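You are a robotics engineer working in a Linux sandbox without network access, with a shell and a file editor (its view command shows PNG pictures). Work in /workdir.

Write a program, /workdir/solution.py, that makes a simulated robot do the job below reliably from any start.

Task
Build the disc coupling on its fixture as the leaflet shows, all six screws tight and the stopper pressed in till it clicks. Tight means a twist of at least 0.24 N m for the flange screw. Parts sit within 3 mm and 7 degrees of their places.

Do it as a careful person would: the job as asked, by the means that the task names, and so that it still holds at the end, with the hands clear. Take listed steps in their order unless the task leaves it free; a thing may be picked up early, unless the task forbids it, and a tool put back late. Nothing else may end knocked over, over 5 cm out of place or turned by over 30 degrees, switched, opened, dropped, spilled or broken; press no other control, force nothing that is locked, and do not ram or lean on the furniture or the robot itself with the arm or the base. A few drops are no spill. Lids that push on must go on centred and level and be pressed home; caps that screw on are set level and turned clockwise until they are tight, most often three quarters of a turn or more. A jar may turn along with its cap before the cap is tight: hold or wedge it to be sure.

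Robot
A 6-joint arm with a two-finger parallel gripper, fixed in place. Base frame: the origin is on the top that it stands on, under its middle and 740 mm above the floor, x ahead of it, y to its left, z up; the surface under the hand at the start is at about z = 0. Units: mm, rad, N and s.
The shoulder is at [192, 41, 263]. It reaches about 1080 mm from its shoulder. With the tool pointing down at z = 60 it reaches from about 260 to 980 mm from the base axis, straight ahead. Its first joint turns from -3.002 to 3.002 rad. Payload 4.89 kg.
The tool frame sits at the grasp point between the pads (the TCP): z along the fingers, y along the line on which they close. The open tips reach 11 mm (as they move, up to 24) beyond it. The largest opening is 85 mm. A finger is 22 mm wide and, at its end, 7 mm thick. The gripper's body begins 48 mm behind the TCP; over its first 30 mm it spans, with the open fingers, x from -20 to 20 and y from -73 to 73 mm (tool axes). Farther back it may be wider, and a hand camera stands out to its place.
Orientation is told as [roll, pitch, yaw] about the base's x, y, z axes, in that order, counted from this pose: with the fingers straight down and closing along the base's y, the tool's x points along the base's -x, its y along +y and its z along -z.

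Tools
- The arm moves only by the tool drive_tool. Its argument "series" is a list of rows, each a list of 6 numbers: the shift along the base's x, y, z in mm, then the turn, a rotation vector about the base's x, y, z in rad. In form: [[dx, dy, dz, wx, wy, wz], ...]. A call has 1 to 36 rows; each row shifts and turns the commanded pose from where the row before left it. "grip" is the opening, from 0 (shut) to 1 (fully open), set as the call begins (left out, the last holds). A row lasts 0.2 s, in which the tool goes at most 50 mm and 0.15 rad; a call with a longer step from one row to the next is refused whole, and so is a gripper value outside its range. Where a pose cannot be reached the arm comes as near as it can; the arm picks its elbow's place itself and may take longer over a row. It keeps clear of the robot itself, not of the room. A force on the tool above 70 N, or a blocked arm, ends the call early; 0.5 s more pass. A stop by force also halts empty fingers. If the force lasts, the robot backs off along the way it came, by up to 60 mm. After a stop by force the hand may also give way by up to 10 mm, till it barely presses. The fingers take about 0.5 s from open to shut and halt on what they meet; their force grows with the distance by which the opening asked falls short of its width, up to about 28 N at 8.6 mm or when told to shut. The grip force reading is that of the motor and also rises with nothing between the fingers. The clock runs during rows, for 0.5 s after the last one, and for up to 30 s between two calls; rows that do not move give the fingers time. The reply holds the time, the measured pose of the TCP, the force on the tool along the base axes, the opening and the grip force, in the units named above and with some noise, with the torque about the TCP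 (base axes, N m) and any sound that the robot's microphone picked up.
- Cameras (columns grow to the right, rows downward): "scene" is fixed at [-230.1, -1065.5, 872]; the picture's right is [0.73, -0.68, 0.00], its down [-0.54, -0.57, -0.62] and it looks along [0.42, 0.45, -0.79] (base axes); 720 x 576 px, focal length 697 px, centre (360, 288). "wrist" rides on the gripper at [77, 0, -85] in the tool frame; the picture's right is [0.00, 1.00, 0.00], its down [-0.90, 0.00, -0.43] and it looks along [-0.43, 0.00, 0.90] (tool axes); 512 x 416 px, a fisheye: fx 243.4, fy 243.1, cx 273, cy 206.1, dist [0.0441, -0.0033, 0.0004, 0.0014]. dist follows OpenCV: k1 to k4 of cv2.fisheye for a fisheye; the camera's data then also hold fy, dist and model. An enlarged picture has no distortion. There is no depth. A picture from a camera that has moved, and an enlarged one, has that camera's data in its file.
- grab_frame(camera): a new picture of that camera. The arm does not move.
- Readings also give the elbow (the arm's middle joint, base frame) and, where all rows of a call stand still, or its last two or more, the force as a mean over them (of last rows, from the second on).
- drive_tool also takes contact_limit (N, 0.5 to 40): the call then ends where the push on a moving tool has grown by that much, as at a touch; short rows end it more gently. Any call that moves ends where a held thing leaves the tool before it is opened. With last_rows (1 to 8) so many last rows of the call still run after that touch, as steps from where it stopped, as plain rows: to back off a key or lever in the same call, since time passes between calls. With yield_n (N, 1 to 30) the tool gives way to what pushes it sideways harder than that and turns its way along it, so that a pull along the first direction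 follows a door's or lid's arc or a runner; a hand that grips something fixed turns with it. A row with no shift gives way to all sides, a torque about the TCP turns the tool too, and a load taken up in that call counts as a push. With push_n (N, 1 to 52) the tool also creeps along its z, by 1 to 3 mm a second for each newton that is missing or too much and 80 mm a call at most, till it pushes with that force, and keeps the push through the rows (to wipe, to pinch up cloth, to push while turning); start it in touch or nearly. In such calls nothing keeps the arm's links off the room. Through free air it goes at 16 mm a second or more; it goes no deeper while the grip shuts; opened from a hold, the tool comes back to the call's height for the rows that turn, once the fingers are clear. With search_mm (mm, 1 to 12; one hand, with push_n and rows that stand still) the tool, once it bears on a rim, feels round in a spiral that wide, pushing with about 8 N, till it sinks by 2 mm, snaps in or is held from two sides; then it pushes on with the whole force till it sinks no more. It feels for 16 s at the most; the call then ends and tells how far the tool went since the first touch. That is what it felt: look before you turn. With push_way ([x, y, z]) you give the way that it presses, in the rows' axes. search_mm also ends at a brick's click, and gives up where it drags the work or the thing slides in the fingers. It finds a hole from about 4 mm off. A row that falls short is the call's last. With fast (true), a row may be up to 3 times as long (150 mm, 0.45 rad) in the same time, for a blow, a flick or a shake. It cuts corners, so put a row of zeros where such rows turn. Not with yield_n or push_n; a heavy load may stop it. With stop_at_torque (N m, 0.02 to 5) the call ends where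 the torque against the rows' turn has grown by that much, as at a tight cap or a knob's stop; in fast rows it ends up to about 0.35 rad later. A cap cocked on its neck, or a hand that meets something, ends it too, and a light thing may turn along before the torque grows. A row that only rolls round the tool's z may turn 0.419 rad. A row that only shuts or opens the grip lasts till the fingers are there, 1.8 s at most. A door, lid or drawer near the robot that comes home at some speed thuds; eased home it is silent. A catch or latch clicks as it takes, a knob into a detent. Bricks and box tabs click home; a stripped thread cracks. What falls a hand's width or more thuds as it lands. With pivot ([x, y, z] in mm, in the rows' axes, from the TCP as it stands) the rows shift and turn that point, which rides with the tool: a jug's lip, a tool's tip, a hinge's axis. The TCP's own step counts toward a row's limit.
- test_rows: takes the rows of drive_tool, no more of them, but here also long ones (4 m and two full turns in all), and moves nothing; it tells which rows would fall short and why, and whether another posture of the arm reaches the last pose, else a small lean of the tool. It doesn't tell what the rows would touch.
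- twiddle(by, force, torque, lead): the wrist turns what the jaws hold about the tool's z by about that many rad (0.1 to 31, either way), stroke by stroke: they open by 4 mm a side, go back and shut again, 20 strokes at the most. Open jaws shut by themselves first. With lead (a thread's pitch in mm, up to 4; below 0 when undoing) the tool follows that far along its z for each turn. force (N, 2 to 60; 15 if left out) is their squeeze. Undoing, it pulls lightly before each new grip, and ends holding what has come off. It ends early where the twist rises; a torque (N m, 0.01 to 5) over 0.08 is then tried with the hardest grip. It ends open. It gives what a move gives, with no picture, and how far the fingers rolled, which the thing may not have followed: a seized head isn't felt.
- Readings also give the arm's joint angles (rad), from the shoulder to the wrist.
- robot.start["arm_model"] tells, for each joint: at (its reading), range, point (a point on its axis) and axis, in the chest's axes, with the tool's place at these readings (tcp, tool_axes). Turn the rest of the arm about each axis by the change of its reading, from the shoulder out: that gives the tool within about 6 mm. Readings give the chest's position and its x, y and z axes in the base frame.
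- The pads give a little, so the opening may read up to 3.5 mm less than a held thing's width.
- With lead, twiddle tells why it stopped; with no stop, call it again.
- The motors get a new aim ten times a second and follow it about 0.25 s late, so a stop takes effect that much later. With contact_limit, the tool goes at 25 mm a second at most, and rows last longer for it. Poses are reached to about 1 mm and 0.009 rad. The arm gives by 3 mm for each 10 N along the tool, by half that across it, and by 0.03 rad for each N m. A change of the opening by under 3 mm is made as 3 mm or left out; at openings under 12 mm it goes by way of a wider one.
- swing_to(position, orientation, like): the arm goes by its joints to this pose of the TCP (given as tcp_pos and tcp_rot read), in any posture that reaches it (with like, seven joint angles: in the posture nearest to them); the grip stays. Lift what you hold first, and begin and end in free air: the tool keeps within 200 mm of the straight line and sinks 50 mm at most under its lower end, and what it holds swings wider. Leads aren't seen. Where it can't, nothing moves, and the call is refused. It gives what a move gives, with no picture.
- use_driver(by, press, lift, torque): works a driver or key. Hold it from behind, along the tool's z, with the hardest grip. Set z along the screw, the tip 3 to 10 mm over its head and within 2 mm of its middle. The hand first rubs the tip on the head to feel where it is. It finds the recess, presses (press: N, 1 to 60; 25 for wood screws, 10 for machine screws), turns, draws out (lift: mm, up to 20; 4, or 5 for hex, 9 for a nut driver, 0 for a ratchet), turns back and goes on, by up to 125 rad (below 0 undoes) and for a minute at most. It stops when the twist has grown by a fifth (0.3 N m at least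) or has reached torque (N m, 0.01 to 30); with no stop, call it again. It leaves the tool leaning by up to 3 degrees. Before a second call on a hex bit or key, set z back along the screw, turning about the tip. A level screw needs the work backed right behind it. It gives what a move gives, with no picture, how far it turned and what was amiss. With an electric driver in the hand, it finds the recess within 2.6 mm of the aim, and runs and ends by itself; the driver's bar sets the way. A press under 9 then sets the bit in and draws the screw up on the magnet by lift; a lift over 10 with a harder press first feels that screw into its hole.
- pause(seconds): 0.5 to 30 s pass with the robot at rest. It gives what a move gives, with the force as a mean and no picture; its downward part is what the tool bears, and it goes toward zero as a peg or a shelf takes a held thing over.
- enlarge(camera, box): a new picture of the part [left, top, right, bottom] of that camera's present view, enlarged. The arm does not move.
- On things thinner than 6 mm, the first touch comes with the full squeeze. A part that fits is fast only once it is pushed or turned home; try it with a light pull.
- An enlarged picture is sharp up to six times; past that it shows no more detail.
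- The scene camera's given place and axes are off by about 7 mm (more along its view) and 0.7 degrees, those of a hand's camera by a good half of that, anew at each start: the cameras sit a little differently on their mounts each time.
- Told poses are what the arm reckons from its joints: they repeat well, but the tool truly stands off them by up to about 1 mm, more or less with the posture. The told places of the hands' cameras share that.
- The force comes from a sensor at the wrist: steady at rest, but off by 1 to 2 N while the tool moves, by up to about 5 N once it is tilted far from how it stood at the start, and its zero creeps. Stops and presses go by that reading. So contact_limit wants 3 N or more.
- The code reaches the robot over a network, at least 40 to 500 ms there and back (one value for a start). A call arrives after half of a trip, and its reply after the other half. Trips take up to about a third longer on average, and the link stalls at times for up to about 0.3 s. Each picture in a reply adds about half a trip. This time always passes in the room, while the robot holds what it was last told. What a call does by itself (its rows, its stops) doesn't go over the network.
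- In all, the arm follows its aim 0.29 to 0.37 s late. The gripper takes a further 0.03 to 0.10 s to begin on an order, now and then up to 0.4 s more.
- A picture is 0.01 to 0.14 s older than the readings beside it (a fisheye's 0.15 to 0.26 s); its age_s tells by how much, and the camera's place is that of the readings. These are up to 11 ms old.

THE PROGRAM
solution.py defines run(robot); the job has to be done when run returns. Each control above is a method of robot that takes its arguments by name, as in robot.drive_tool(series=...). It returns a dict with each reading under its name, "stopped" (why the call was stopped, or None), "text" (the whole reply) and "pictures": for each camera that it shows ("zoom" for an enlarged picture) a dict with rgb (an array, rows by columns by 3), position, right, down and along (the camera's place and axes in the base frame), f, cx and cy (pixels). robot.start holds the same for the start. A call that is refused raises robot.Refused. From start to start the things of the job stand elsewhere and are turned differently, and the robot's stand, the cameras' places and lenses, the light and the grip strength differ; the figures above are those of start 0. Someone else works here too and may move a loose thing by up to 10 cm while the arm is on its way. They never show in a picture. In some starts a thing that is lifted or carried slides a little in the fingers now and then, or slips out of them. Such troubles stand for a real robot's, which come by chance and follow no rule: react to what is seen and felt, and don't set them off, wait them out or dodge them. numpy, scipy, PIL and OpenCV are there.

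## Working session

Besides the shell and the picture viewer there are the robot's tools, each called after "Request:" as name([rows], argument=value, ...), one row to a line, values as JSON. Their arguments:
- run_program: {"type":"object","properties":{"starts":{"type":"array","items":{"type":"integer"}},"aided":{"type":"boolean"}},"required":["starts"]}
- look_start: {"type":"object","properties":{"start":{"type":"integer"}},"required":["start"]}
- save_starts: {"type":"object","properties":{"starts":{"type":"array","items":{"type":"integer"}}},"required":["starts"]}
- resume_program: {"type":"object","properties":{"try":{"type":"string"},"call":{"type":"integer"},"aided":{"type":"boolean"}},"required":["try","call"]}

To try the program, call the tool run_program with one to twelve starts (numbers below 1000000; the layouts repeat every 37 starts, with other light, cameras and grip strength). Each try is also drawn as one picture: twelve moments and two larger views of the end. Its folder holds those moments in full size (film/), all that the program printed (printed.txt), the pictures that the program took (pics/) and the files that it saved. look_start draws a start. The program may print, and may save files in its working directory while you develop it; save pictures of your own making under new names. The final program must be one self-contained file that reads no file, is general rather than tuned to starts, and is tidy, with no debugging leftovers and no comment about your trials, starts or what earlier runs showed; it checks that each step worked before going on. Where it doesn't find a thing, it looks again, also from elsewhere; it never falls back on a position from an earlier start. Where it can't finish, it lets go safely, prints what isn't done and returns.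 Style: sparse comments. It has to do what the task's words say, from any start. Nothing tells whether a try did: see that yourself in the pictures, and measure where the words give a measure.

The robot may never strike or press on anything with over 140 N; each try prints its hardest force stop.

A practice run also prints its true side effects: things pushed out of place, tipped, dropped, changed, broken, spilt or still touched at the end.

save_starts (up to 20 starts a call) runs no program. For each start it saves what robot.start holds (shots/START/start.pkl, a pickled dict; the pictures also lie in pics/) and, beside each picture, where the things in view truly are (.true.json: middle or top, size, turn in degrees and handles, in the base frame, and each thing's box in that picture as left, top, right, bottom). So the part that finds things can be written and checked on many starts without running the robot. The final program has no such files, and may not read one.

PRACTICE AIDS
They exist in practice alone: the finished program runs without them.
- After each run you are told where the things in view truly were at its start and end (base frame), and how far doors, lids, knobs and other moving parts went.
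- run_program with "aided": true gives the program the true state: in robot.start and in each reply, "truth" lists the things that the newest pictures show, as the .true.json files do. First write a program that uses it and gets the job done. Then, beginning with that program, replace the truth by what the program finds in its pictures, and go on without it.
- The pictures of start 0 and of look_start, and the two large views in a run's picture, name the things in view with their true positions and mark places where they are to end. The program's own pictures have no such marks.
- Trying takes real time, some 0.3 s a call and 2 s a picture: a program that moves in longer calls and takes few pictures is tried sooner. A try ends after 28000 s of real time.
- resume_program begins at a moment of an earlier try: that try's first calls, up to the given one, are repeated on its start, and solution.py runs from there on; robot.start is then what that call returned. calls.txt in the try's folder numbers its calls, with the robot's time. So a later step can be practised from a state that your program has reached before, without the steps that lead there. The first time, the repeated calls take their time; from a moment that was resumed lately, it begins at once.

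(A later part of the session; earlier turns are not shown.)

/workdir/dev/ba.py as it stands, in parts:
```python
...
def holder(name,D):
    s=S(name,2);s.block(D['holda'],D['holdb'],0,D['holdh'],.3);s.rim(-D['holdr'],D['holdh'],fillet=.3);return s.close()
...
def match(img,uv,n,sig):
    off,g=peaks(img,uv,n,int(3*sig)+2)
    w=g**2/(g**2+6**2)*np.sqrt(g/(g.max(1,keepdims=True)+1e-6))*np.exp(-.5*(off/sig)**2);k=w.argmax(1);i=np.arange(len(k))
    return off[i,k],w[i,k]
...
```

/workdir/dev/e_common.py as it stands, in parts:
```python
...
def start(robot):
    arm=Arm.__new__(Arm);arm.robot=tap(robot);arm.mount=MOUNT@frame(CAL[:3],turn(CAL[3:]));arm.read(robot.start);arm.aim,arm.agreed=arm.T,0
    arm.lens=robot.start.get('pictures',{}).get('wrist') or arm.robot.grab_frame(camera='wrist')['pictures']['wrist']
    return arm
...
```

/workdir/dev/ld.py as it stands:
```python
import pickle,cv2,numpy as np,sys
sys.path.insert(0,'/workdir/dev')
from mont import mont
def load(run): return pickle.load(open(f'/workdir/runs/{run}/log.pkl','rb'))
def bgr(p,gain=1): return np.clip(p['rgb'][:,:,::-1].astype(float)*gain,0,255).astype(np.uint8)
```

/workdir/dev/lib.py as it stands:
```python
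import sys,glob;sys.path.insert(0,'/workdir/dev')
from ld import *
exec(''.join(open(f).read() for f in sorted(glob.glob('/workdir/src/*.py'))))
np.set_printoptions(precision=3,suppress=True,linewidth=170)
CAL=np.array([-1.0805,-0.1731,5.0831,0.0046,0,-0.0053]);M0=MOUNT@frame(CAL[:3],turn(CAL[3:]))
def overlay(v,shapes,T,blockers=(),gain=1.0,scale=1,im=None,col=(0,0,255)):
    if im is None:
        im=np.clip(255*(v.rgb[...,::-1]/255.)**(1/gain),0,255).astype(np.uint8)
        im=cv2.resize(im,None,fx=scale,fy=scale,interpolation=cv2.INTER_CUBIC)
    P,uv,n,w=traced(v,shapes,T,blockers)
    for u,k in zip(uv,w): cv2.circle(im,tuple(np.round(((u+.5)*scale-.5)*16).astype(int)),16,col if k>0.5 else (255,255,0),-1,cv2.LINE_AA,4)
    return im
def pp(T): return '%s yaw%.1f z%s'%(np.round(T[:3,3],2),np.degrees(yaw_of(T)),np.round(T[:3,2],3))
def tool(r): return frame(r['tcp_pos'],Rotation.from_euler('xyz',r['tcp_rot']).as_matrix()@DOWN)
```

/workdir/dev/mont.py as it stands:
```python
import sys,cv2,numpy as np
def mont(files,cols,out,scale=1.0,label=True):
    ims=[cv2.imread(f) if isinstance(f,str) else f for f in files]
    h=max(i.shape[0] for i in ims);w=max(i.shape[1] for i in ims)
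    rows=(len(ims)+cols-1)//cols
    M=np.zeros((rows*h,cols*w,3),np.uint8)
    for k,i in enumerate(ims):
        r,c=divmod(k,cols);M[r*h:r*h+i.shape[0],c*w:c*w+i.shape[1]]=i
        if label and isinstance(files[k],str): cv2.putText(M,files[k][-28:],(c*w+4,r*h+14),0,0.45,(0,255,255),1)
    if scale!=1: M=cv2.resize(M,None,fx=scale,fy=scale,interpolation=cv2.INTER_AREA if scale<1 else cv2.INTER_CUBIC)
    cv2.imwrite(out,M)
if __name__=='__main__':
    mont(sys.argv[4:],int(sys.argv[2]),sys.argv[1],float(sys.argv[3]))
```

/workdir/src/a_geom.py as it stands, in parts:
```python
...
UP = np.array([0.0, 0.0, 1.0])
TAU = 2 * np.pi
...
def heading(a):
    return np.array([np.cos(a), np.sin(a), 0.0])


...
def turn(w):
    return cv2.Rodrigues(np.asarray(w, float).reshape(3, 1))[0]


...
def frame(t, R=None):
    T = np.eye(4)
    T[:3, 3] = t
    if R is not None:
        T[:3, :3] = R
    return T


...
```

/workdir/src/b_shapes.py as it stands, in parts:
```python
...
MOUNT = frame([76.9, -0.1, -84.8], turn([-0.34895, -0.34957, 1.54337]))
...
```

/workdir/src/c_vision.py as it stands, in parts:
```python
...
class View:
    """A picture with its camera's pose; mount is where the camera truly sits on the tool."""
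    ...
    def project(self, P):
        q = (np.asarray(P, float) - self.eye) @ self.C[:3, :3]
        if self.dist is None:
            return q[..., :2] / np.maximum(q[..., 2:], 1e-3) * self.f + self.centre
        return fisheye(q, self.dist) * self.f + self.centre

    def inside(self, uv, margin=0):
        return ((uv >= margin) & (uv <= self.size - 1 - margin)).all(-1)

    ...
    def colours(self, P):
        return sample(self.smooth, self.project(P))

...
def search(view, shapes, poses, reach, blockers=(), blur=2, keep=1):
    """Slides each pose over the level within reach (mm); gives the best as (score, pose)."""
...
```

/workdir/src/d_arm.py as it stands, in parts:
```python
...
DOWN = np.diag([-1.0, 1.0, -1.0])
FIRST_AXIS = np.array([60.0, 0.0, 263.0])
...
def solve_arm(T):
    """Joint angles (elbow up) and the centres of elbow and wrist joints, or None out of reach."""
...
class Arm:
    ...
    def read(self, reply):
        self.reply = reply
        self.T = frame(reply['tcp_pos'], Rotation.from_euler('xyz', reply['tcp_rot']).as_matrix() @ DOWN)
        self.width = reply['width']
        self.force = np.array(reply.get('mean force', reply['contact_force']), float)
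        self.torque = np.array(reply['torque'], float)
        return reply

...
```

```bash
cd /workdir
cat > dev/t8.py <<'E'
from lib import *
import re
txt=open('/workdir/runs/018_start12/printed.txt').read()
for l in txt.split('\n'):
    m=re.match(r'(\d+) (\d+) (.*)',l)
    if not m: continue
    z,r=int(m[1]),int(m[2]);k=re.search(r'row (\d+)',m[3]);s=re.search(r'and ([\d.]+) rad',m[3])
    a=-1.3-0.05*(int(k[1])-1)+float(s[1]) if k else -2.3
    q=solve_arm(frame(FIRST_AXIS*[1,1,0]+heading(a)*r+UP*z,turn(UP*a)@DOWN))[0]
    print(z,r,'%.3f'%a,q,'' if k else 'free')
for s in (4,12,17,20,24,35):
    st=pickle.load(open(f'/workdir/shots/{s}/start.pkl','rb'));print(s,st['joint angles'],solve_arm(tool(st))[0])
for s in (4,20,23,27): print(s);print(''.join(l[:260]+'\n' for l in open(f'/workdir/runs/018_start{s}/printed.txt') if 'view' in l))
E
cd dev; python3 t8.py
```

```text
30 450 -1.598 [-1.9    0.478  2.314  2.792  1.571 -0.302] 
30 550 -1.733 [-1.979  0.602  2.026  2.627  1.571 -0.246] 
30 650 -1.865 [-2.073  0.744  1.712  2.456  1.571 -0.208] 
30 750 -2.300 [-2.48   0.914  1.351  2.264  1.571 -0.18 ] free
30 850 -2.300 [-2.458  1.138  0.879  2.017  1.571 -0.158] free
180 450 -1.698 [-2.     0.094  2.216  2.31   1.571 -0.302] 
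180 550 -1.665 [-1.911  0.307  1.943  2.249  1.571 -0.246] 
180 650 -1.733 [-1.941  0.507  1.636  2.143  1.571 -0.208] 
180 750 -1.848 [-2.028  0.72   1.272  1.992  1.571 -0.18 ] 
180 850 -2.300 [-2.458  0.987  0.777  1.764  1.571 -0.158] free
350 450 -1.633 [-1.935 -0.121  1.931  1.81   1.571 -0.302] 
350 550 -1.748 [-1.994  0.124  1.685  1.809  1.571 -0.246] 
350 650 -1.683 [-1.891  0.361  1.386  1.746  1.571 -0.208] 
350 750 -1.798 [-1.978  0.618  0.997  1.615  1.571 -0.18 ] 
350 850 -2.300 [-2.458  1.02   0.275  1.295  1.571 -0.158] free
4 [-2.286, 0.916, 0.0, 0.229, 1.145, 1.571, -2.285] [-2.285  0.918  0.224  1.142  1.571 -2.285]
12 [-1.972, 0.735, 0.0, 0.922, 1.658, 1.571, -1.972] [-1.971  0.735  0.923  1.658  1.571 -1.973]
17 [-1.918, 0.735, 0.0, 0.991, 1.728, 1.571, -1.922] [-1.917  0.735  0.992  1.728  1.57  -1.92 ]
20 [-2.154, 0.859, 0.0, 0.337, 1.196, 1.571, -2.155] [-2.154  0.86   0.335  1.195  1.571 -2.154]
24 [-2.255, 0.901, 0.0, 0.257, 1.157, 1.573, -2.253] [-2.255  0.902  0.253  1.156  1.572 -2.253]
35 [-1.95, 0.223, 0.0, 1.785, 2.009, 1.571, -1.95] [-1.949  0.224  1.785  2.009  1.571 -1.951]
4
#2 view 0 False t 2.2 [-349.1, -689.2, 440.3] [0.0, -0.002, -0.031] F [-0.6, 0.0, -0.1] T [-0.01, -0.07, 0.0] w 85.2 0.0  dt0.9 out of reach, approached as far as the arm can: row 1 (row 1: the arm would meet the robot's body; short by 32.0 mm and 0.087 rad)

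#16 view 1 False t 12.8 [-349.1, -689.3, 440.0] [0.0, -0.002, -0.031] F [-0.5, 0.1, -0.1] T [-0.02, -0.05, -0.01] w 84.8 0.1  dt1.0 out of reach, approached as far as the arm can: row 1 (row 1: the arm would meet the robot's body; short by 44.0 mm and 0.105 ra
#24 view 2 False t 16.2 [-349.1, -689.3, 440.0] [0.0, -0.002, -0.031] F [-0.4, -0.1, 0.1] T [0.0, -0.05, -0.01] w 84.8 0.1  dt1.2 out of reach, approached as far as the arm can: row 1 (row 1: the arm would meet the robot's body; short by 44.0 mm and 0.052 rad)
#32 view 3 False t 19.4 [-349.1, -689.3, 440.0] [0.0, -0.002, -0.031] F [-0.6, -0.2, -0.2] T [0.03, -0.08, -0.01] w 84.8 0.1  dt1.1 out of reach, approached as far as the arm can: row 1 (row 1: the arm would meet the robot's body; short by 43.0 mm and 0.052 ra
#40 view 4 False t 22.8 [-349.1, -689.3, 440.0] [0.0, -0.002, -0.031] F [-0.6, 0.3, -0.1] T [-0.05, -0.08, 0.0] w 84.8 0.1  dt1.1 out of reach, approached as far as the arm can: row 1 (row 1: the arm would meet the robot's body; short by 43.0 mm and 0.105 rad)
#48 view 5 False t 26.1 [-349.1, -689.3, 440.1] [0.0, -0.002, -0.031] F [-0.6, 0.0, 0.2] T [0.0, -0.07, -0.01] w 84.8 0.1  dt0.7 out of reach, approached as far as the arm can: row 1 (row 1: the arm would meet the robot's body; short by 25.0 mm and 0.14 rad)

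#56 view 6 False t 29.4 [-349.1, -689.3, 440.0] [0.0, -0.002, -0.031] F [-0.7, -0.2, 0.0] T [0.02, -0.09, 0.0] w 84.8 0.1  dt1.1 out of reach, approached as far as the arm can: row 1 (row 1: the arm would meet the robot's body; short by 33.0 mm and 0.14 rad)


20
#2 view 0 False t 2.1 [-225.4, -736.2, 435.1] [0.0, 0.0, -0.109] F [0.0, -0.8, -0.5] T [0.1, -0.02, 0.0] w 85.1 0.1  dt0.8 out of reach, approached as far as the arm can: row 1 (row 1: the arm would meet the robot's body; short by 7.0 mm and 0.017 rad)

#16 view 1 False t 11.3 [-224.6, -736.7, 434.9] [0.0, -0.002, -0.106] F [-0.1, 0.6, -0.1] T [-0.09, -0.02, 0.0] w 85.1 0.1  dt0.7 out of reach, approached as far as the arm can: row 1 (row 1: the arm would meet the robot's body; short by 40.0 mm and 0.105 rad)
#24 view 2 False t 13.7 [-224.7, -736.7, 434.9] [0.0, -0.002, -0.106] F [0.1, 0.4, -0.3] T [-0.07, 0.01, -0.01] w 85.1 0.1  dt0.9 out of reach, approached as far as the arm can: row 1 (row 1: the arm would meet the robot's body; short by 45.0 mm and 0.07 rad)

#32 view 3 False t 16.0 [-224.7, -736.7, 434.9] [0.0, -0.002, -0.106] F [-0.3, 0.3, 0.0] T [-0.05, -0.05, -0.01] w 85.1 0.0  dt0.8 out of reach, approached as far as the arm can: row 1 (row 1: the arm would meet the robot's body; short by 44.0 mm and 0.052 rad
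#40 view 4 False t 18.4 [-224.7, -736.7, 434.9] [0.0, -0.002, -0.106] F [-0.1, 0.4, -0.1] T [-0.07, -0.02, -0.01] w 85.1 0.1  dt0.5 out of reach, approached as far as the arm can: row 1 (row 1: the arm would meet the robot's body; short by 42.0 mm and 0.122 ra
#48 view 5 False t 20.7 [-224.7, -736.7, 434.9] [0.0, -0.002, -0.106] F [0.0, 0.4, 0.0] T [-0.06, -0.01, 0.0] w 85.1 0.0  dt0.7 out of reach, approached as far as the arm can: row 1 (row 1: the arm would meet the robot's body; short by 19.0 mm and 0.14 rad)

#56 view 6 True t 25.4 [31.1, -853.3, 363.9] [0.0, -0.101, -1.609] F [-0.3, 0.1, 0.5] T [-0.01, -0.03, 0.01] w 85.1 0.1  dt1.6 mean force: [-0.2, -0.32, 0.49]


23
#2 view 0 True t 4.3 [248.9, -729.7, 354.9] [0.002, 0.0, -1.315] F [0.6, 0.6, 0.0] T [-0.1, 0.08, 0.0] w 85.1 0.1  dt1.7 mean force: [0.46, 0.16, 0.18]

#16 view 1 True t 13.8 [305.2, -827.7, 364.1] [-0.002, -0.099, -1.286] F [-0.2, 0.0, 0.3] T [-0.01, -0.03, 0.01] w 85.1 0.0  dt1.0 mean force: [0.2, -0.24, 0.72]

#24 view 2 True t 16.9 [492.8, -688.1, 355.2] [0.002, -0.002, -1.009] F [-0.3, -0.4, -0.2] T [0.04, -0.07, -0.01] w 85.1 0.0  dt1.1 mean force: [0.08, 0.21, -0.4]

#32 view 3 True t 20.1 [435.7, -461.8, 355.1] [0.002, 0.002, -0.887] F [0.0, -0.2, 0.1] T [0.02, -0.01, -0.02] w 85.1 0.0  dt1.5 mean force: [-0.41, 0.26, -0.33]

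#40 view 4 True t 23.2 [195.1, -457.5, 354.9] [-0.003, 0.004, -1.285] F [0.7, 0.0, -0.5] T [-0.02, 0.1, -0.02] w 85.1 0.1  dt1.2 mean force: [-0.32, 0.33, -0.31]

#48 view 5 True t 26.4 [-3.8, -591.7, 355.3] [0.001, 0.002, -1.674] F [0.7, 0.5, -0.3] T [-0.09, 0.1, 0.0] w 85.1 0.1  dt1.3 mean force: [0.04, -0.25, 0.08]

#56 view 6 True t 29.5 [71.5, -812.5, 354.8] [0.004, 0.0, -1.559] F [0.4, 1.0, -0.1] T [-0.17, 0.07, 0.01] w 85.1 0.1  dt1.2 mean force: [0.52, 0.27, 0.31]


27
#2 view 0 True t 4.4 [192.1, -697.5, 355.3] [-0.004, -0.004, -1.38] F [-0.3, 0.2, 0.0] T [-0.05, -0.02, 0.01] w 85.3 0.1  dt1.7 mean force: [-0.17, -0.21, 0.41]

#16 view 1 True t 13.4 [280.8, -866.2, 378.6] [-0.002, -0.267, -1.325] F [-0.1, 0.4, 0.6] T [-0.06, 0.0, 0.01] w 85.3 0.1  dt1.0 mean force: [0.17, 0.03, 0.88]

#24 view 2 True t 16.1 [464.8, -752.5, 366.2] [0.002, -0.136, -1.077] F [0.0, -0.3, 0.4] T [0.03, -0.02, 0.01] w 85.3 0.2  dt1.0 mean force: [0.53, 0.3, 0.19]

#32 view 3 True t 18.9 [437.1, -570.2, 355.1] [0.005, 0.0, -0.986] F [-0.3, -1.0, 0.2] T [0.14, -0.04, 0.01] w 85.3 0.1  dt1.1 mean force: [-0.12, 0.1, -0.17]

#40 view 4 True t 21.8 [192.2, -518.5, 355.1] [0.0, 0.004, -1.325] F [0.2, -0.5, 0.3] T [0.09, 0.03, 0.0] w 85.3 0.0  dt1.0 mean force: [-0.6, 0.09, -0.05]

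#48 view 5 True t 24.9 [1.9, -681.0, 355.0] [0.0, 0.002, -1.655] F [0.3, -0.1, 0.3] T [0.0, 0.06, -0.01] w 85.3 0.1  dt1.0 mean force: [-0.32, -0.57, 0.51]

#56 view 6 True t 27.6 [65.5, -854.8, 366.5] [0.005, -0.135, -1.566] F [-0.6, 0.2, 0.1] T [-0.03, -0.07, 0.02] w 85.3 0.1  dt1.2 mean force: [-0.14, -0.27, 0.96]
```

```bash
cd /workdir; python3 dev/mont.py v/a.png 3 0.75 shots/7/pics/000_scene.png shots/11/pics/000_scene.png shots/4/pics/000_scene.png shots/16/pics/000_scene.png shots/29/pics/000_scene.png shots/24/pics/000_scene.png
```

```text
(no output)
```

View /workdir/v/a.png

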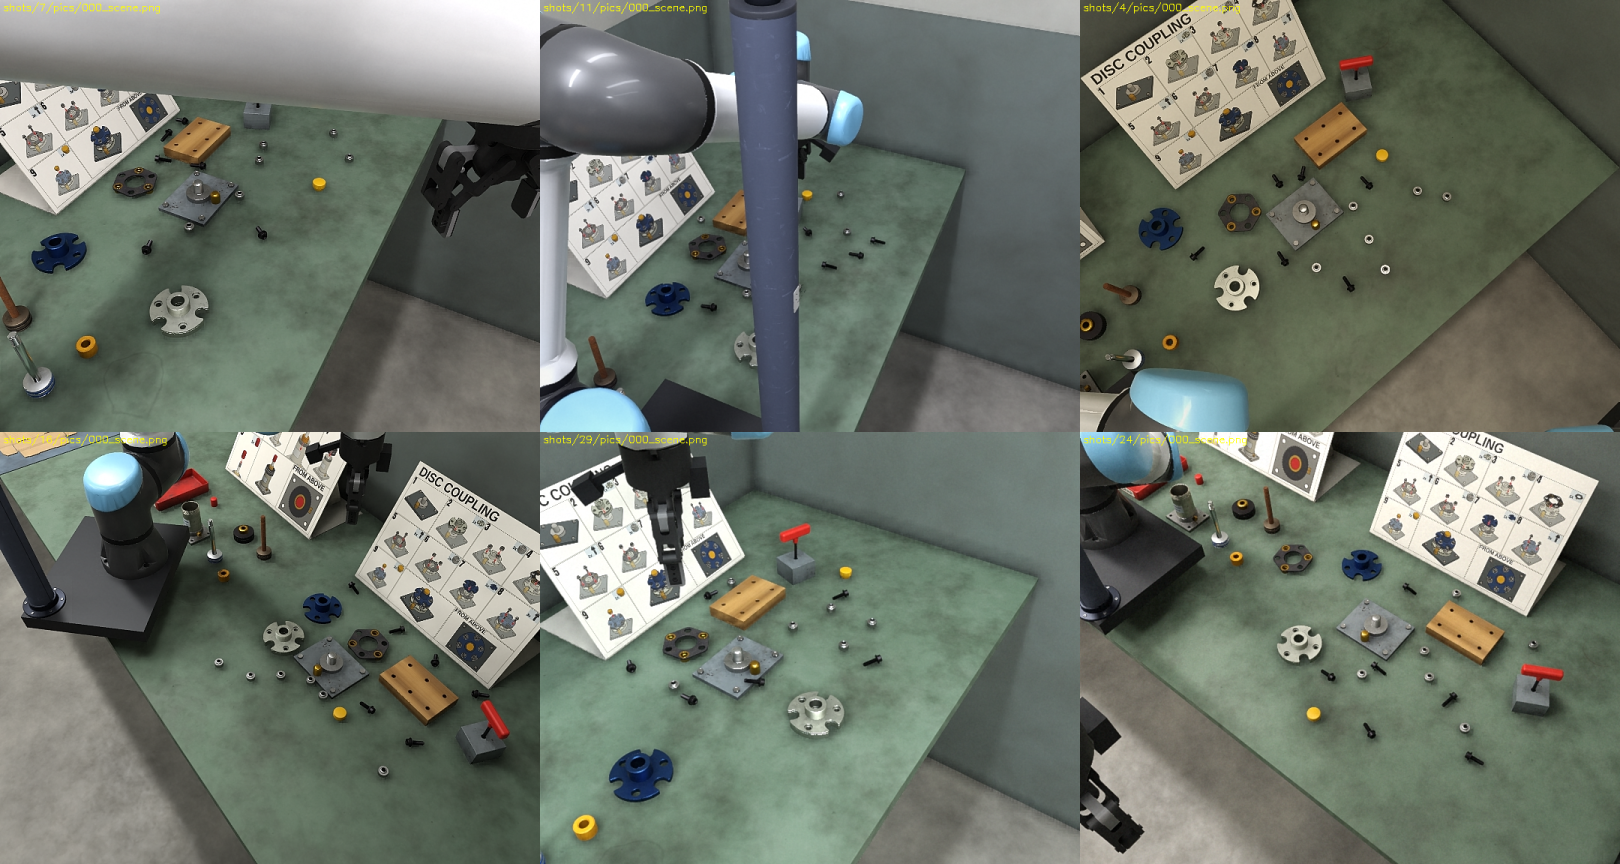

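```bash
cd /workdir; cat > dev/t9.py <<'E'
from lib import *
L=load('018_start%s'%sys.argv[1])
mont([bgr(p) for t,r,p in L if t.startswith('over')]+[bgr(p)[:416] for t,r,p in L if t=='pad'][:1],4,'/workdir/v/a.png',0.8)
mont([bgr(p) for t,r,p in L if t=='tile 0'],3,'/workdir/v/b.png',0.9)
E
cd dev; python3 t9.py 13
```

```text
(no output)
```

View /workdir/v/a.png

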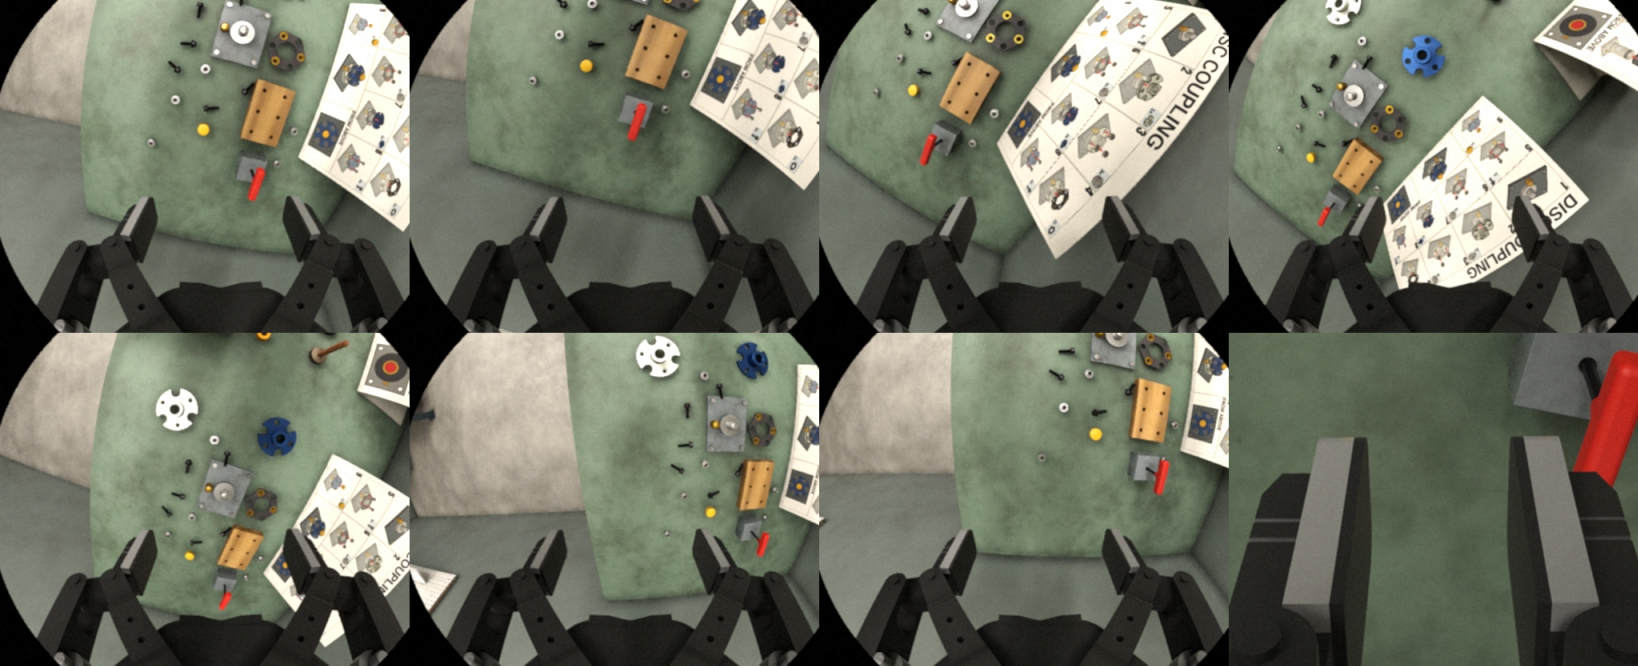

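View /workdir/v/b.png

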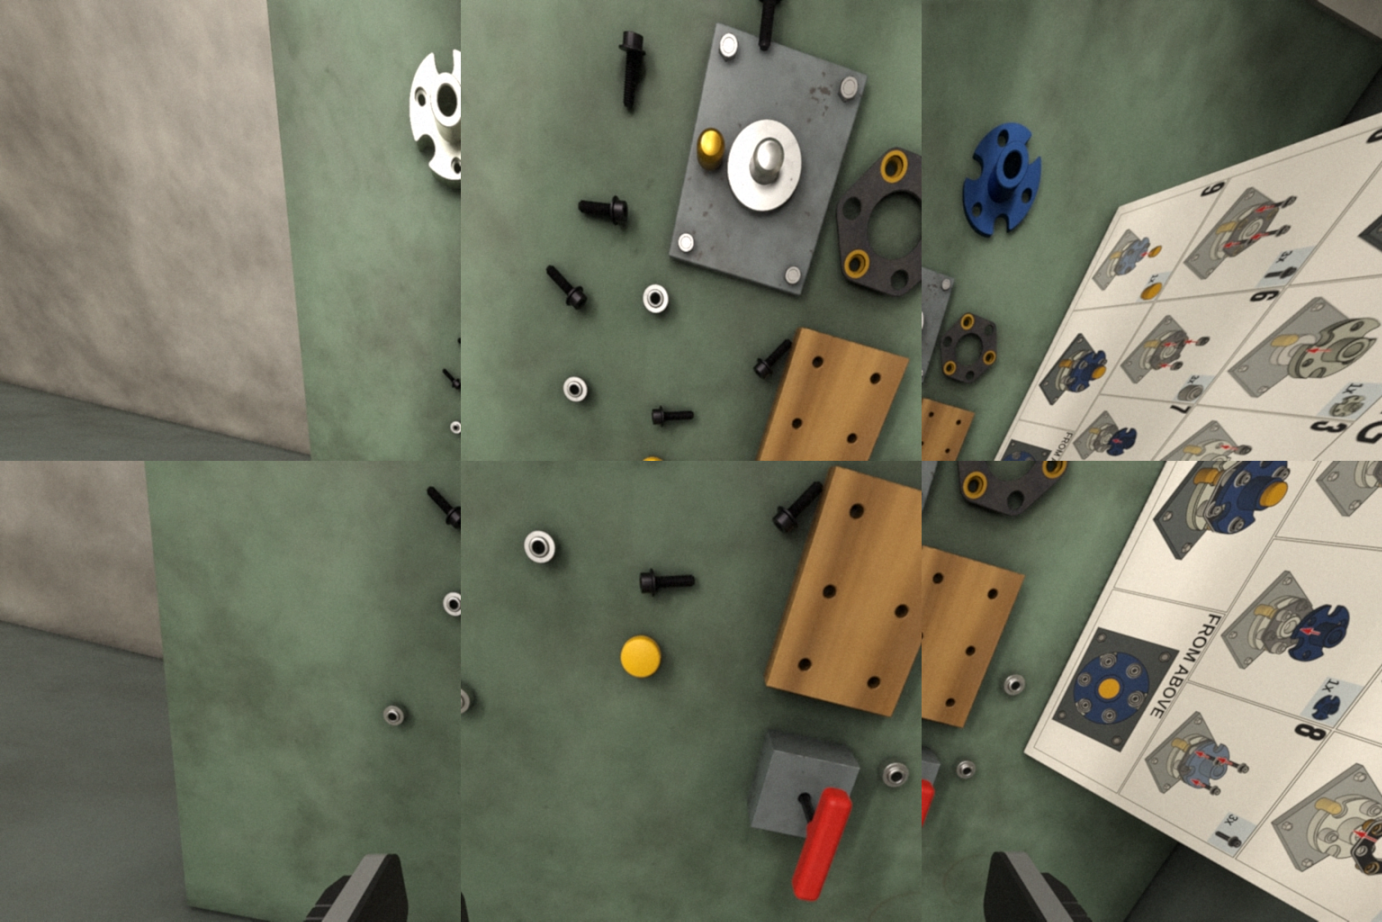

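```bash
cd /workdir
cat > dev/t10.py <<'E'
from lib import *
import json
def truth(s): return json.load(open(f'/workdir/shots/{s%37}/pics/000_scene.true.json'))['things']
for s in (7,12,13,15,16,23,27,28,29,30):
    L=load('018_start%d'%s);V=[View(p,MOUNT,85) for t,r,p in L if t.startswith('tile')]
    O=[View(p,MOUNT,85) for t,r,p in L if t.startswith('over')]
    out={}
    for th in truth(s):
        n=th['name'];c=np.array(th['centre'],float)
        r,z={'thick':(24,14),'flex':(27,12),'thin':(24,8),'spacer':(7,14),'flange':(2,8),'bore':(5,18)}[n.split()[0]]
        ring=np.array([heading(a) for a in np.arange(24)*TAU/24]);c[2]=0
        for v in V:
            P=c+ring*r+UP*z;Q=c+ring*(60 if r>20 else 30)
            if v.inside(v.project(Q)).all():
                out.setdefault(n,[]).append(np.r_[np.median(v.colours(P),0),np.median(v.colours(Q),0)])
    line=''
    for n,o in out.items():
        o=np.array(o)+4;a=np.log(o[:,[0,2]]/o[:,[1]]);rel=o[:,:3].mean(1)/o[:,3:].mean(1)
        line+=' %s %.2f,%.2f v%.2f-%.2f |'%(n[:5],*np.median(a,0),*np.percentile(rel,[5,95]))
    o=np.vstack(list(out.values()))+4;a=np.log(o[:,[3,5]]/o[:,[4]])
    print(s,'table',np.median(o[:,3:],0).round(),np.median(a,0).round(2),a.std(0).round(3),line)
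E
cd dev; python3 t10.py
```

```text
7 table [ 84. 100.  85.] [-0.17 -0.16] [0.021 0.039]  thick -0.01,-0.01 v1.91-2.48 | flex  0.01,-0.03 v0.55-0.62 | thin  -0.57,0.54 v0.36-0.58 | space -0.16,-0.14 v0.79-1.06 | flang -0.14,-0.10 v0.15-0.77 | bore  0.19,-0.93 v0.57-1.71 |
12 table [ 89. 101.  84.] [-0.12 -0.19] [0.024 0.041]  thick 0.01,-0.07 v1.76-2.44 | flex  0.07,-0.15 v0.56-0.62 | thin  -0.49,0.54 v0.42-0.66 | space -0.01,-0.10 v0.63-1.98 | flang -0.04,-0.10 v0.11-0.56 | bore  0.23,-1.50 v1.59-1.71 |
13 table [ 99. 110.  89.] [-0.1  -0.21] [0.014 0.022]  thick 0.01,-0.05 v2.01-2.49 | flex  0.08,-0.08 v0.56-0.70 | thin  -0.49,0.49 v0.42-1.01 | space 0.01,-0.11 v0.94-1.64 | flang 0.01,-0.13 v0.14-0.81 | bore  0.27,-1.50 v1.64-1.85 |
15 table [103. 111.  88.] [-0.08 -0.22] [0.016 0.024]  thick 0.04,-0.08 v1.57-2.53 | flex  0.08,-0.11 v0.61-0.66 | thin  -0.46,0.43 v0.42-0.74 | space -0.06,-0.21 v0.74-1.04 | flang -0.05,-0.20 v0.19-0.99 | bore  0.27,-1.14 v1.66-1.98 |
16 table [74. 84. 70.] [-0.14 -0.18] [0.018 0.022]  thick -0.00,-0.07 v1.78-3.50 | flex  0.04,-0.06 v0.52-0.61 | thin  -0.51,0.55 v0.39-0.95 | space -0.01,-0.06 v0.98-1.92 | flang -0.02,-0.04 v0.11-0.37 | bore  0.25,-1.62 v1.54-1.67 |
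23 table [ 92. 102.  85.] [-0.12 -0.19] [0.016 0.019]  thick -0.00,-0.03 v2.09-2.68 | flex  0.04,-0.09 v0.55-0.70 | thin  -0.49,0.51 v0.38-0.95 | space -0.10,-0.17 v0.71-1.05 | flang -0.10,-0.15 v0.13-0.86 | bore  0.22,-1.18 v1.64-1.91 |
27 table [ 94. 107.  92.] [-0.13 -0.14] [0.019 0.022]  thick -0.01,-0.06 v1.66-1.96 | flex  0.05,-0.00 v0.52-0.60 | thin  -0.49,0.57 v0.49-0.95 | space -0.01,-0.04 v0.91-1.84 | flang 0.02,0.04 v0.12-0.43 | bore  0.27,-1.82 v1.47-1.56 |
28 table [83. 90. 70.] [-0.08 -0.24] [0.053 0.044]  thick -0.00,-0.04 v2.18-2.86 | flex  0.09,-0.10 v0.50-0.60 | thin  -0.48,0.51 v0.44-1.05 | space 0.02,-0.15 v0.87-1.40 | flang -0.00,-0.18 v0.13-1.21 | bore  0.29,-1.86 v1.72-1.94 |
29 table [ 91. 111. 102.] [-0.21 -0.1 ] [0.019 0.024]  thick -0.06,0.02 v1.58-2.19 | flex  -0.03,0.02 v0.57-0.68 | thin  -0.61,0.62 v0.51-0.59 | space -0.07,0.00 v0.86-1.73 | flang -0.09,0.09 v0.12-0.63 | bore  0.19,-1.69 v1.48-1.55 |
30 table [ 89. 100.  86.] [-0.12 -0.15] [0.02  0.034]  thick -0.03,-0.01 v1.55-2.62 | flex  0.07,-0.03 v0.53-0.63 | thin  -0.51,0.56 v0.39-0.84 | space -0.04,-0.07 v0.58-1.91 | flang -0.04,-0.07 v0.14-0.50 | bore  0.24,-1.37 v1.40-1.60 |
```

```bash
cd /workdir; cat > dev/t11.py <<'E'
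from lib import *
def classes(v,blur):
    L=np.log(cv2.GaussianBlur(v.rgb.astype(np.float32),(0,0),blur)+6)
    green,warm,val=L[...,1]-(L[...,0]+L[...,2])/2,L[...,0]-L[...,2],L.mean(2)
    t=(green>0.09)&(green<0.25)&(np.abs(warm)<0.3)
    g0,w0,v0=[np.median(x[t]) for x in (green,warm,val)]
    out=np.zeros(v.rgb.shape,np.uint8)+128
    out[(np.abs(green-g0)<0.45*g0)&(np.abs(warm-w0)<0.2)]=(0,110,0)
    out[val<v0-0.9]=0
    out[warm>w0+0.5]=(0,120,200);out[warm>w0+1.3]=(0,255,255);out[warm<w0-0.5]=(255,0,0);out[green<-0.4]=(0,0,255)
    print(g0,w0,v0)
    return out
ims=[]
for s in (7,28,29,16):
    L=load('018_start%d'%s);O=[View(p,MOUNT,85) for t,r,p in L if t.startswith('over')];V=[View(p,MOUNT,85) for t,r,p in L if t=='tile 4']
    ims+=[O[4].rgb[...,::-1],classes(O[4],0.8),V[4].rgb[:416,:,::-1],classes(V[4],1.5)[:416]]
mont(ims,4,'/workdir/v/a.png',0.8)
E
cd dev; python3 t11.py
```

```text
0.15186787 -0.023774624 4.7271023
0.15934134 -0.02329874 4.512548
0.15027189 0.13592291 4.6441894
0.15611863 0.14597654 4.4320717
0.13042927 -0.10839176 4.930345
0.14544964 -0.11390543 4.6534615
0.1542964 0.031194687 4.5699916
0.16238654 0.03714657 4.2326984
```

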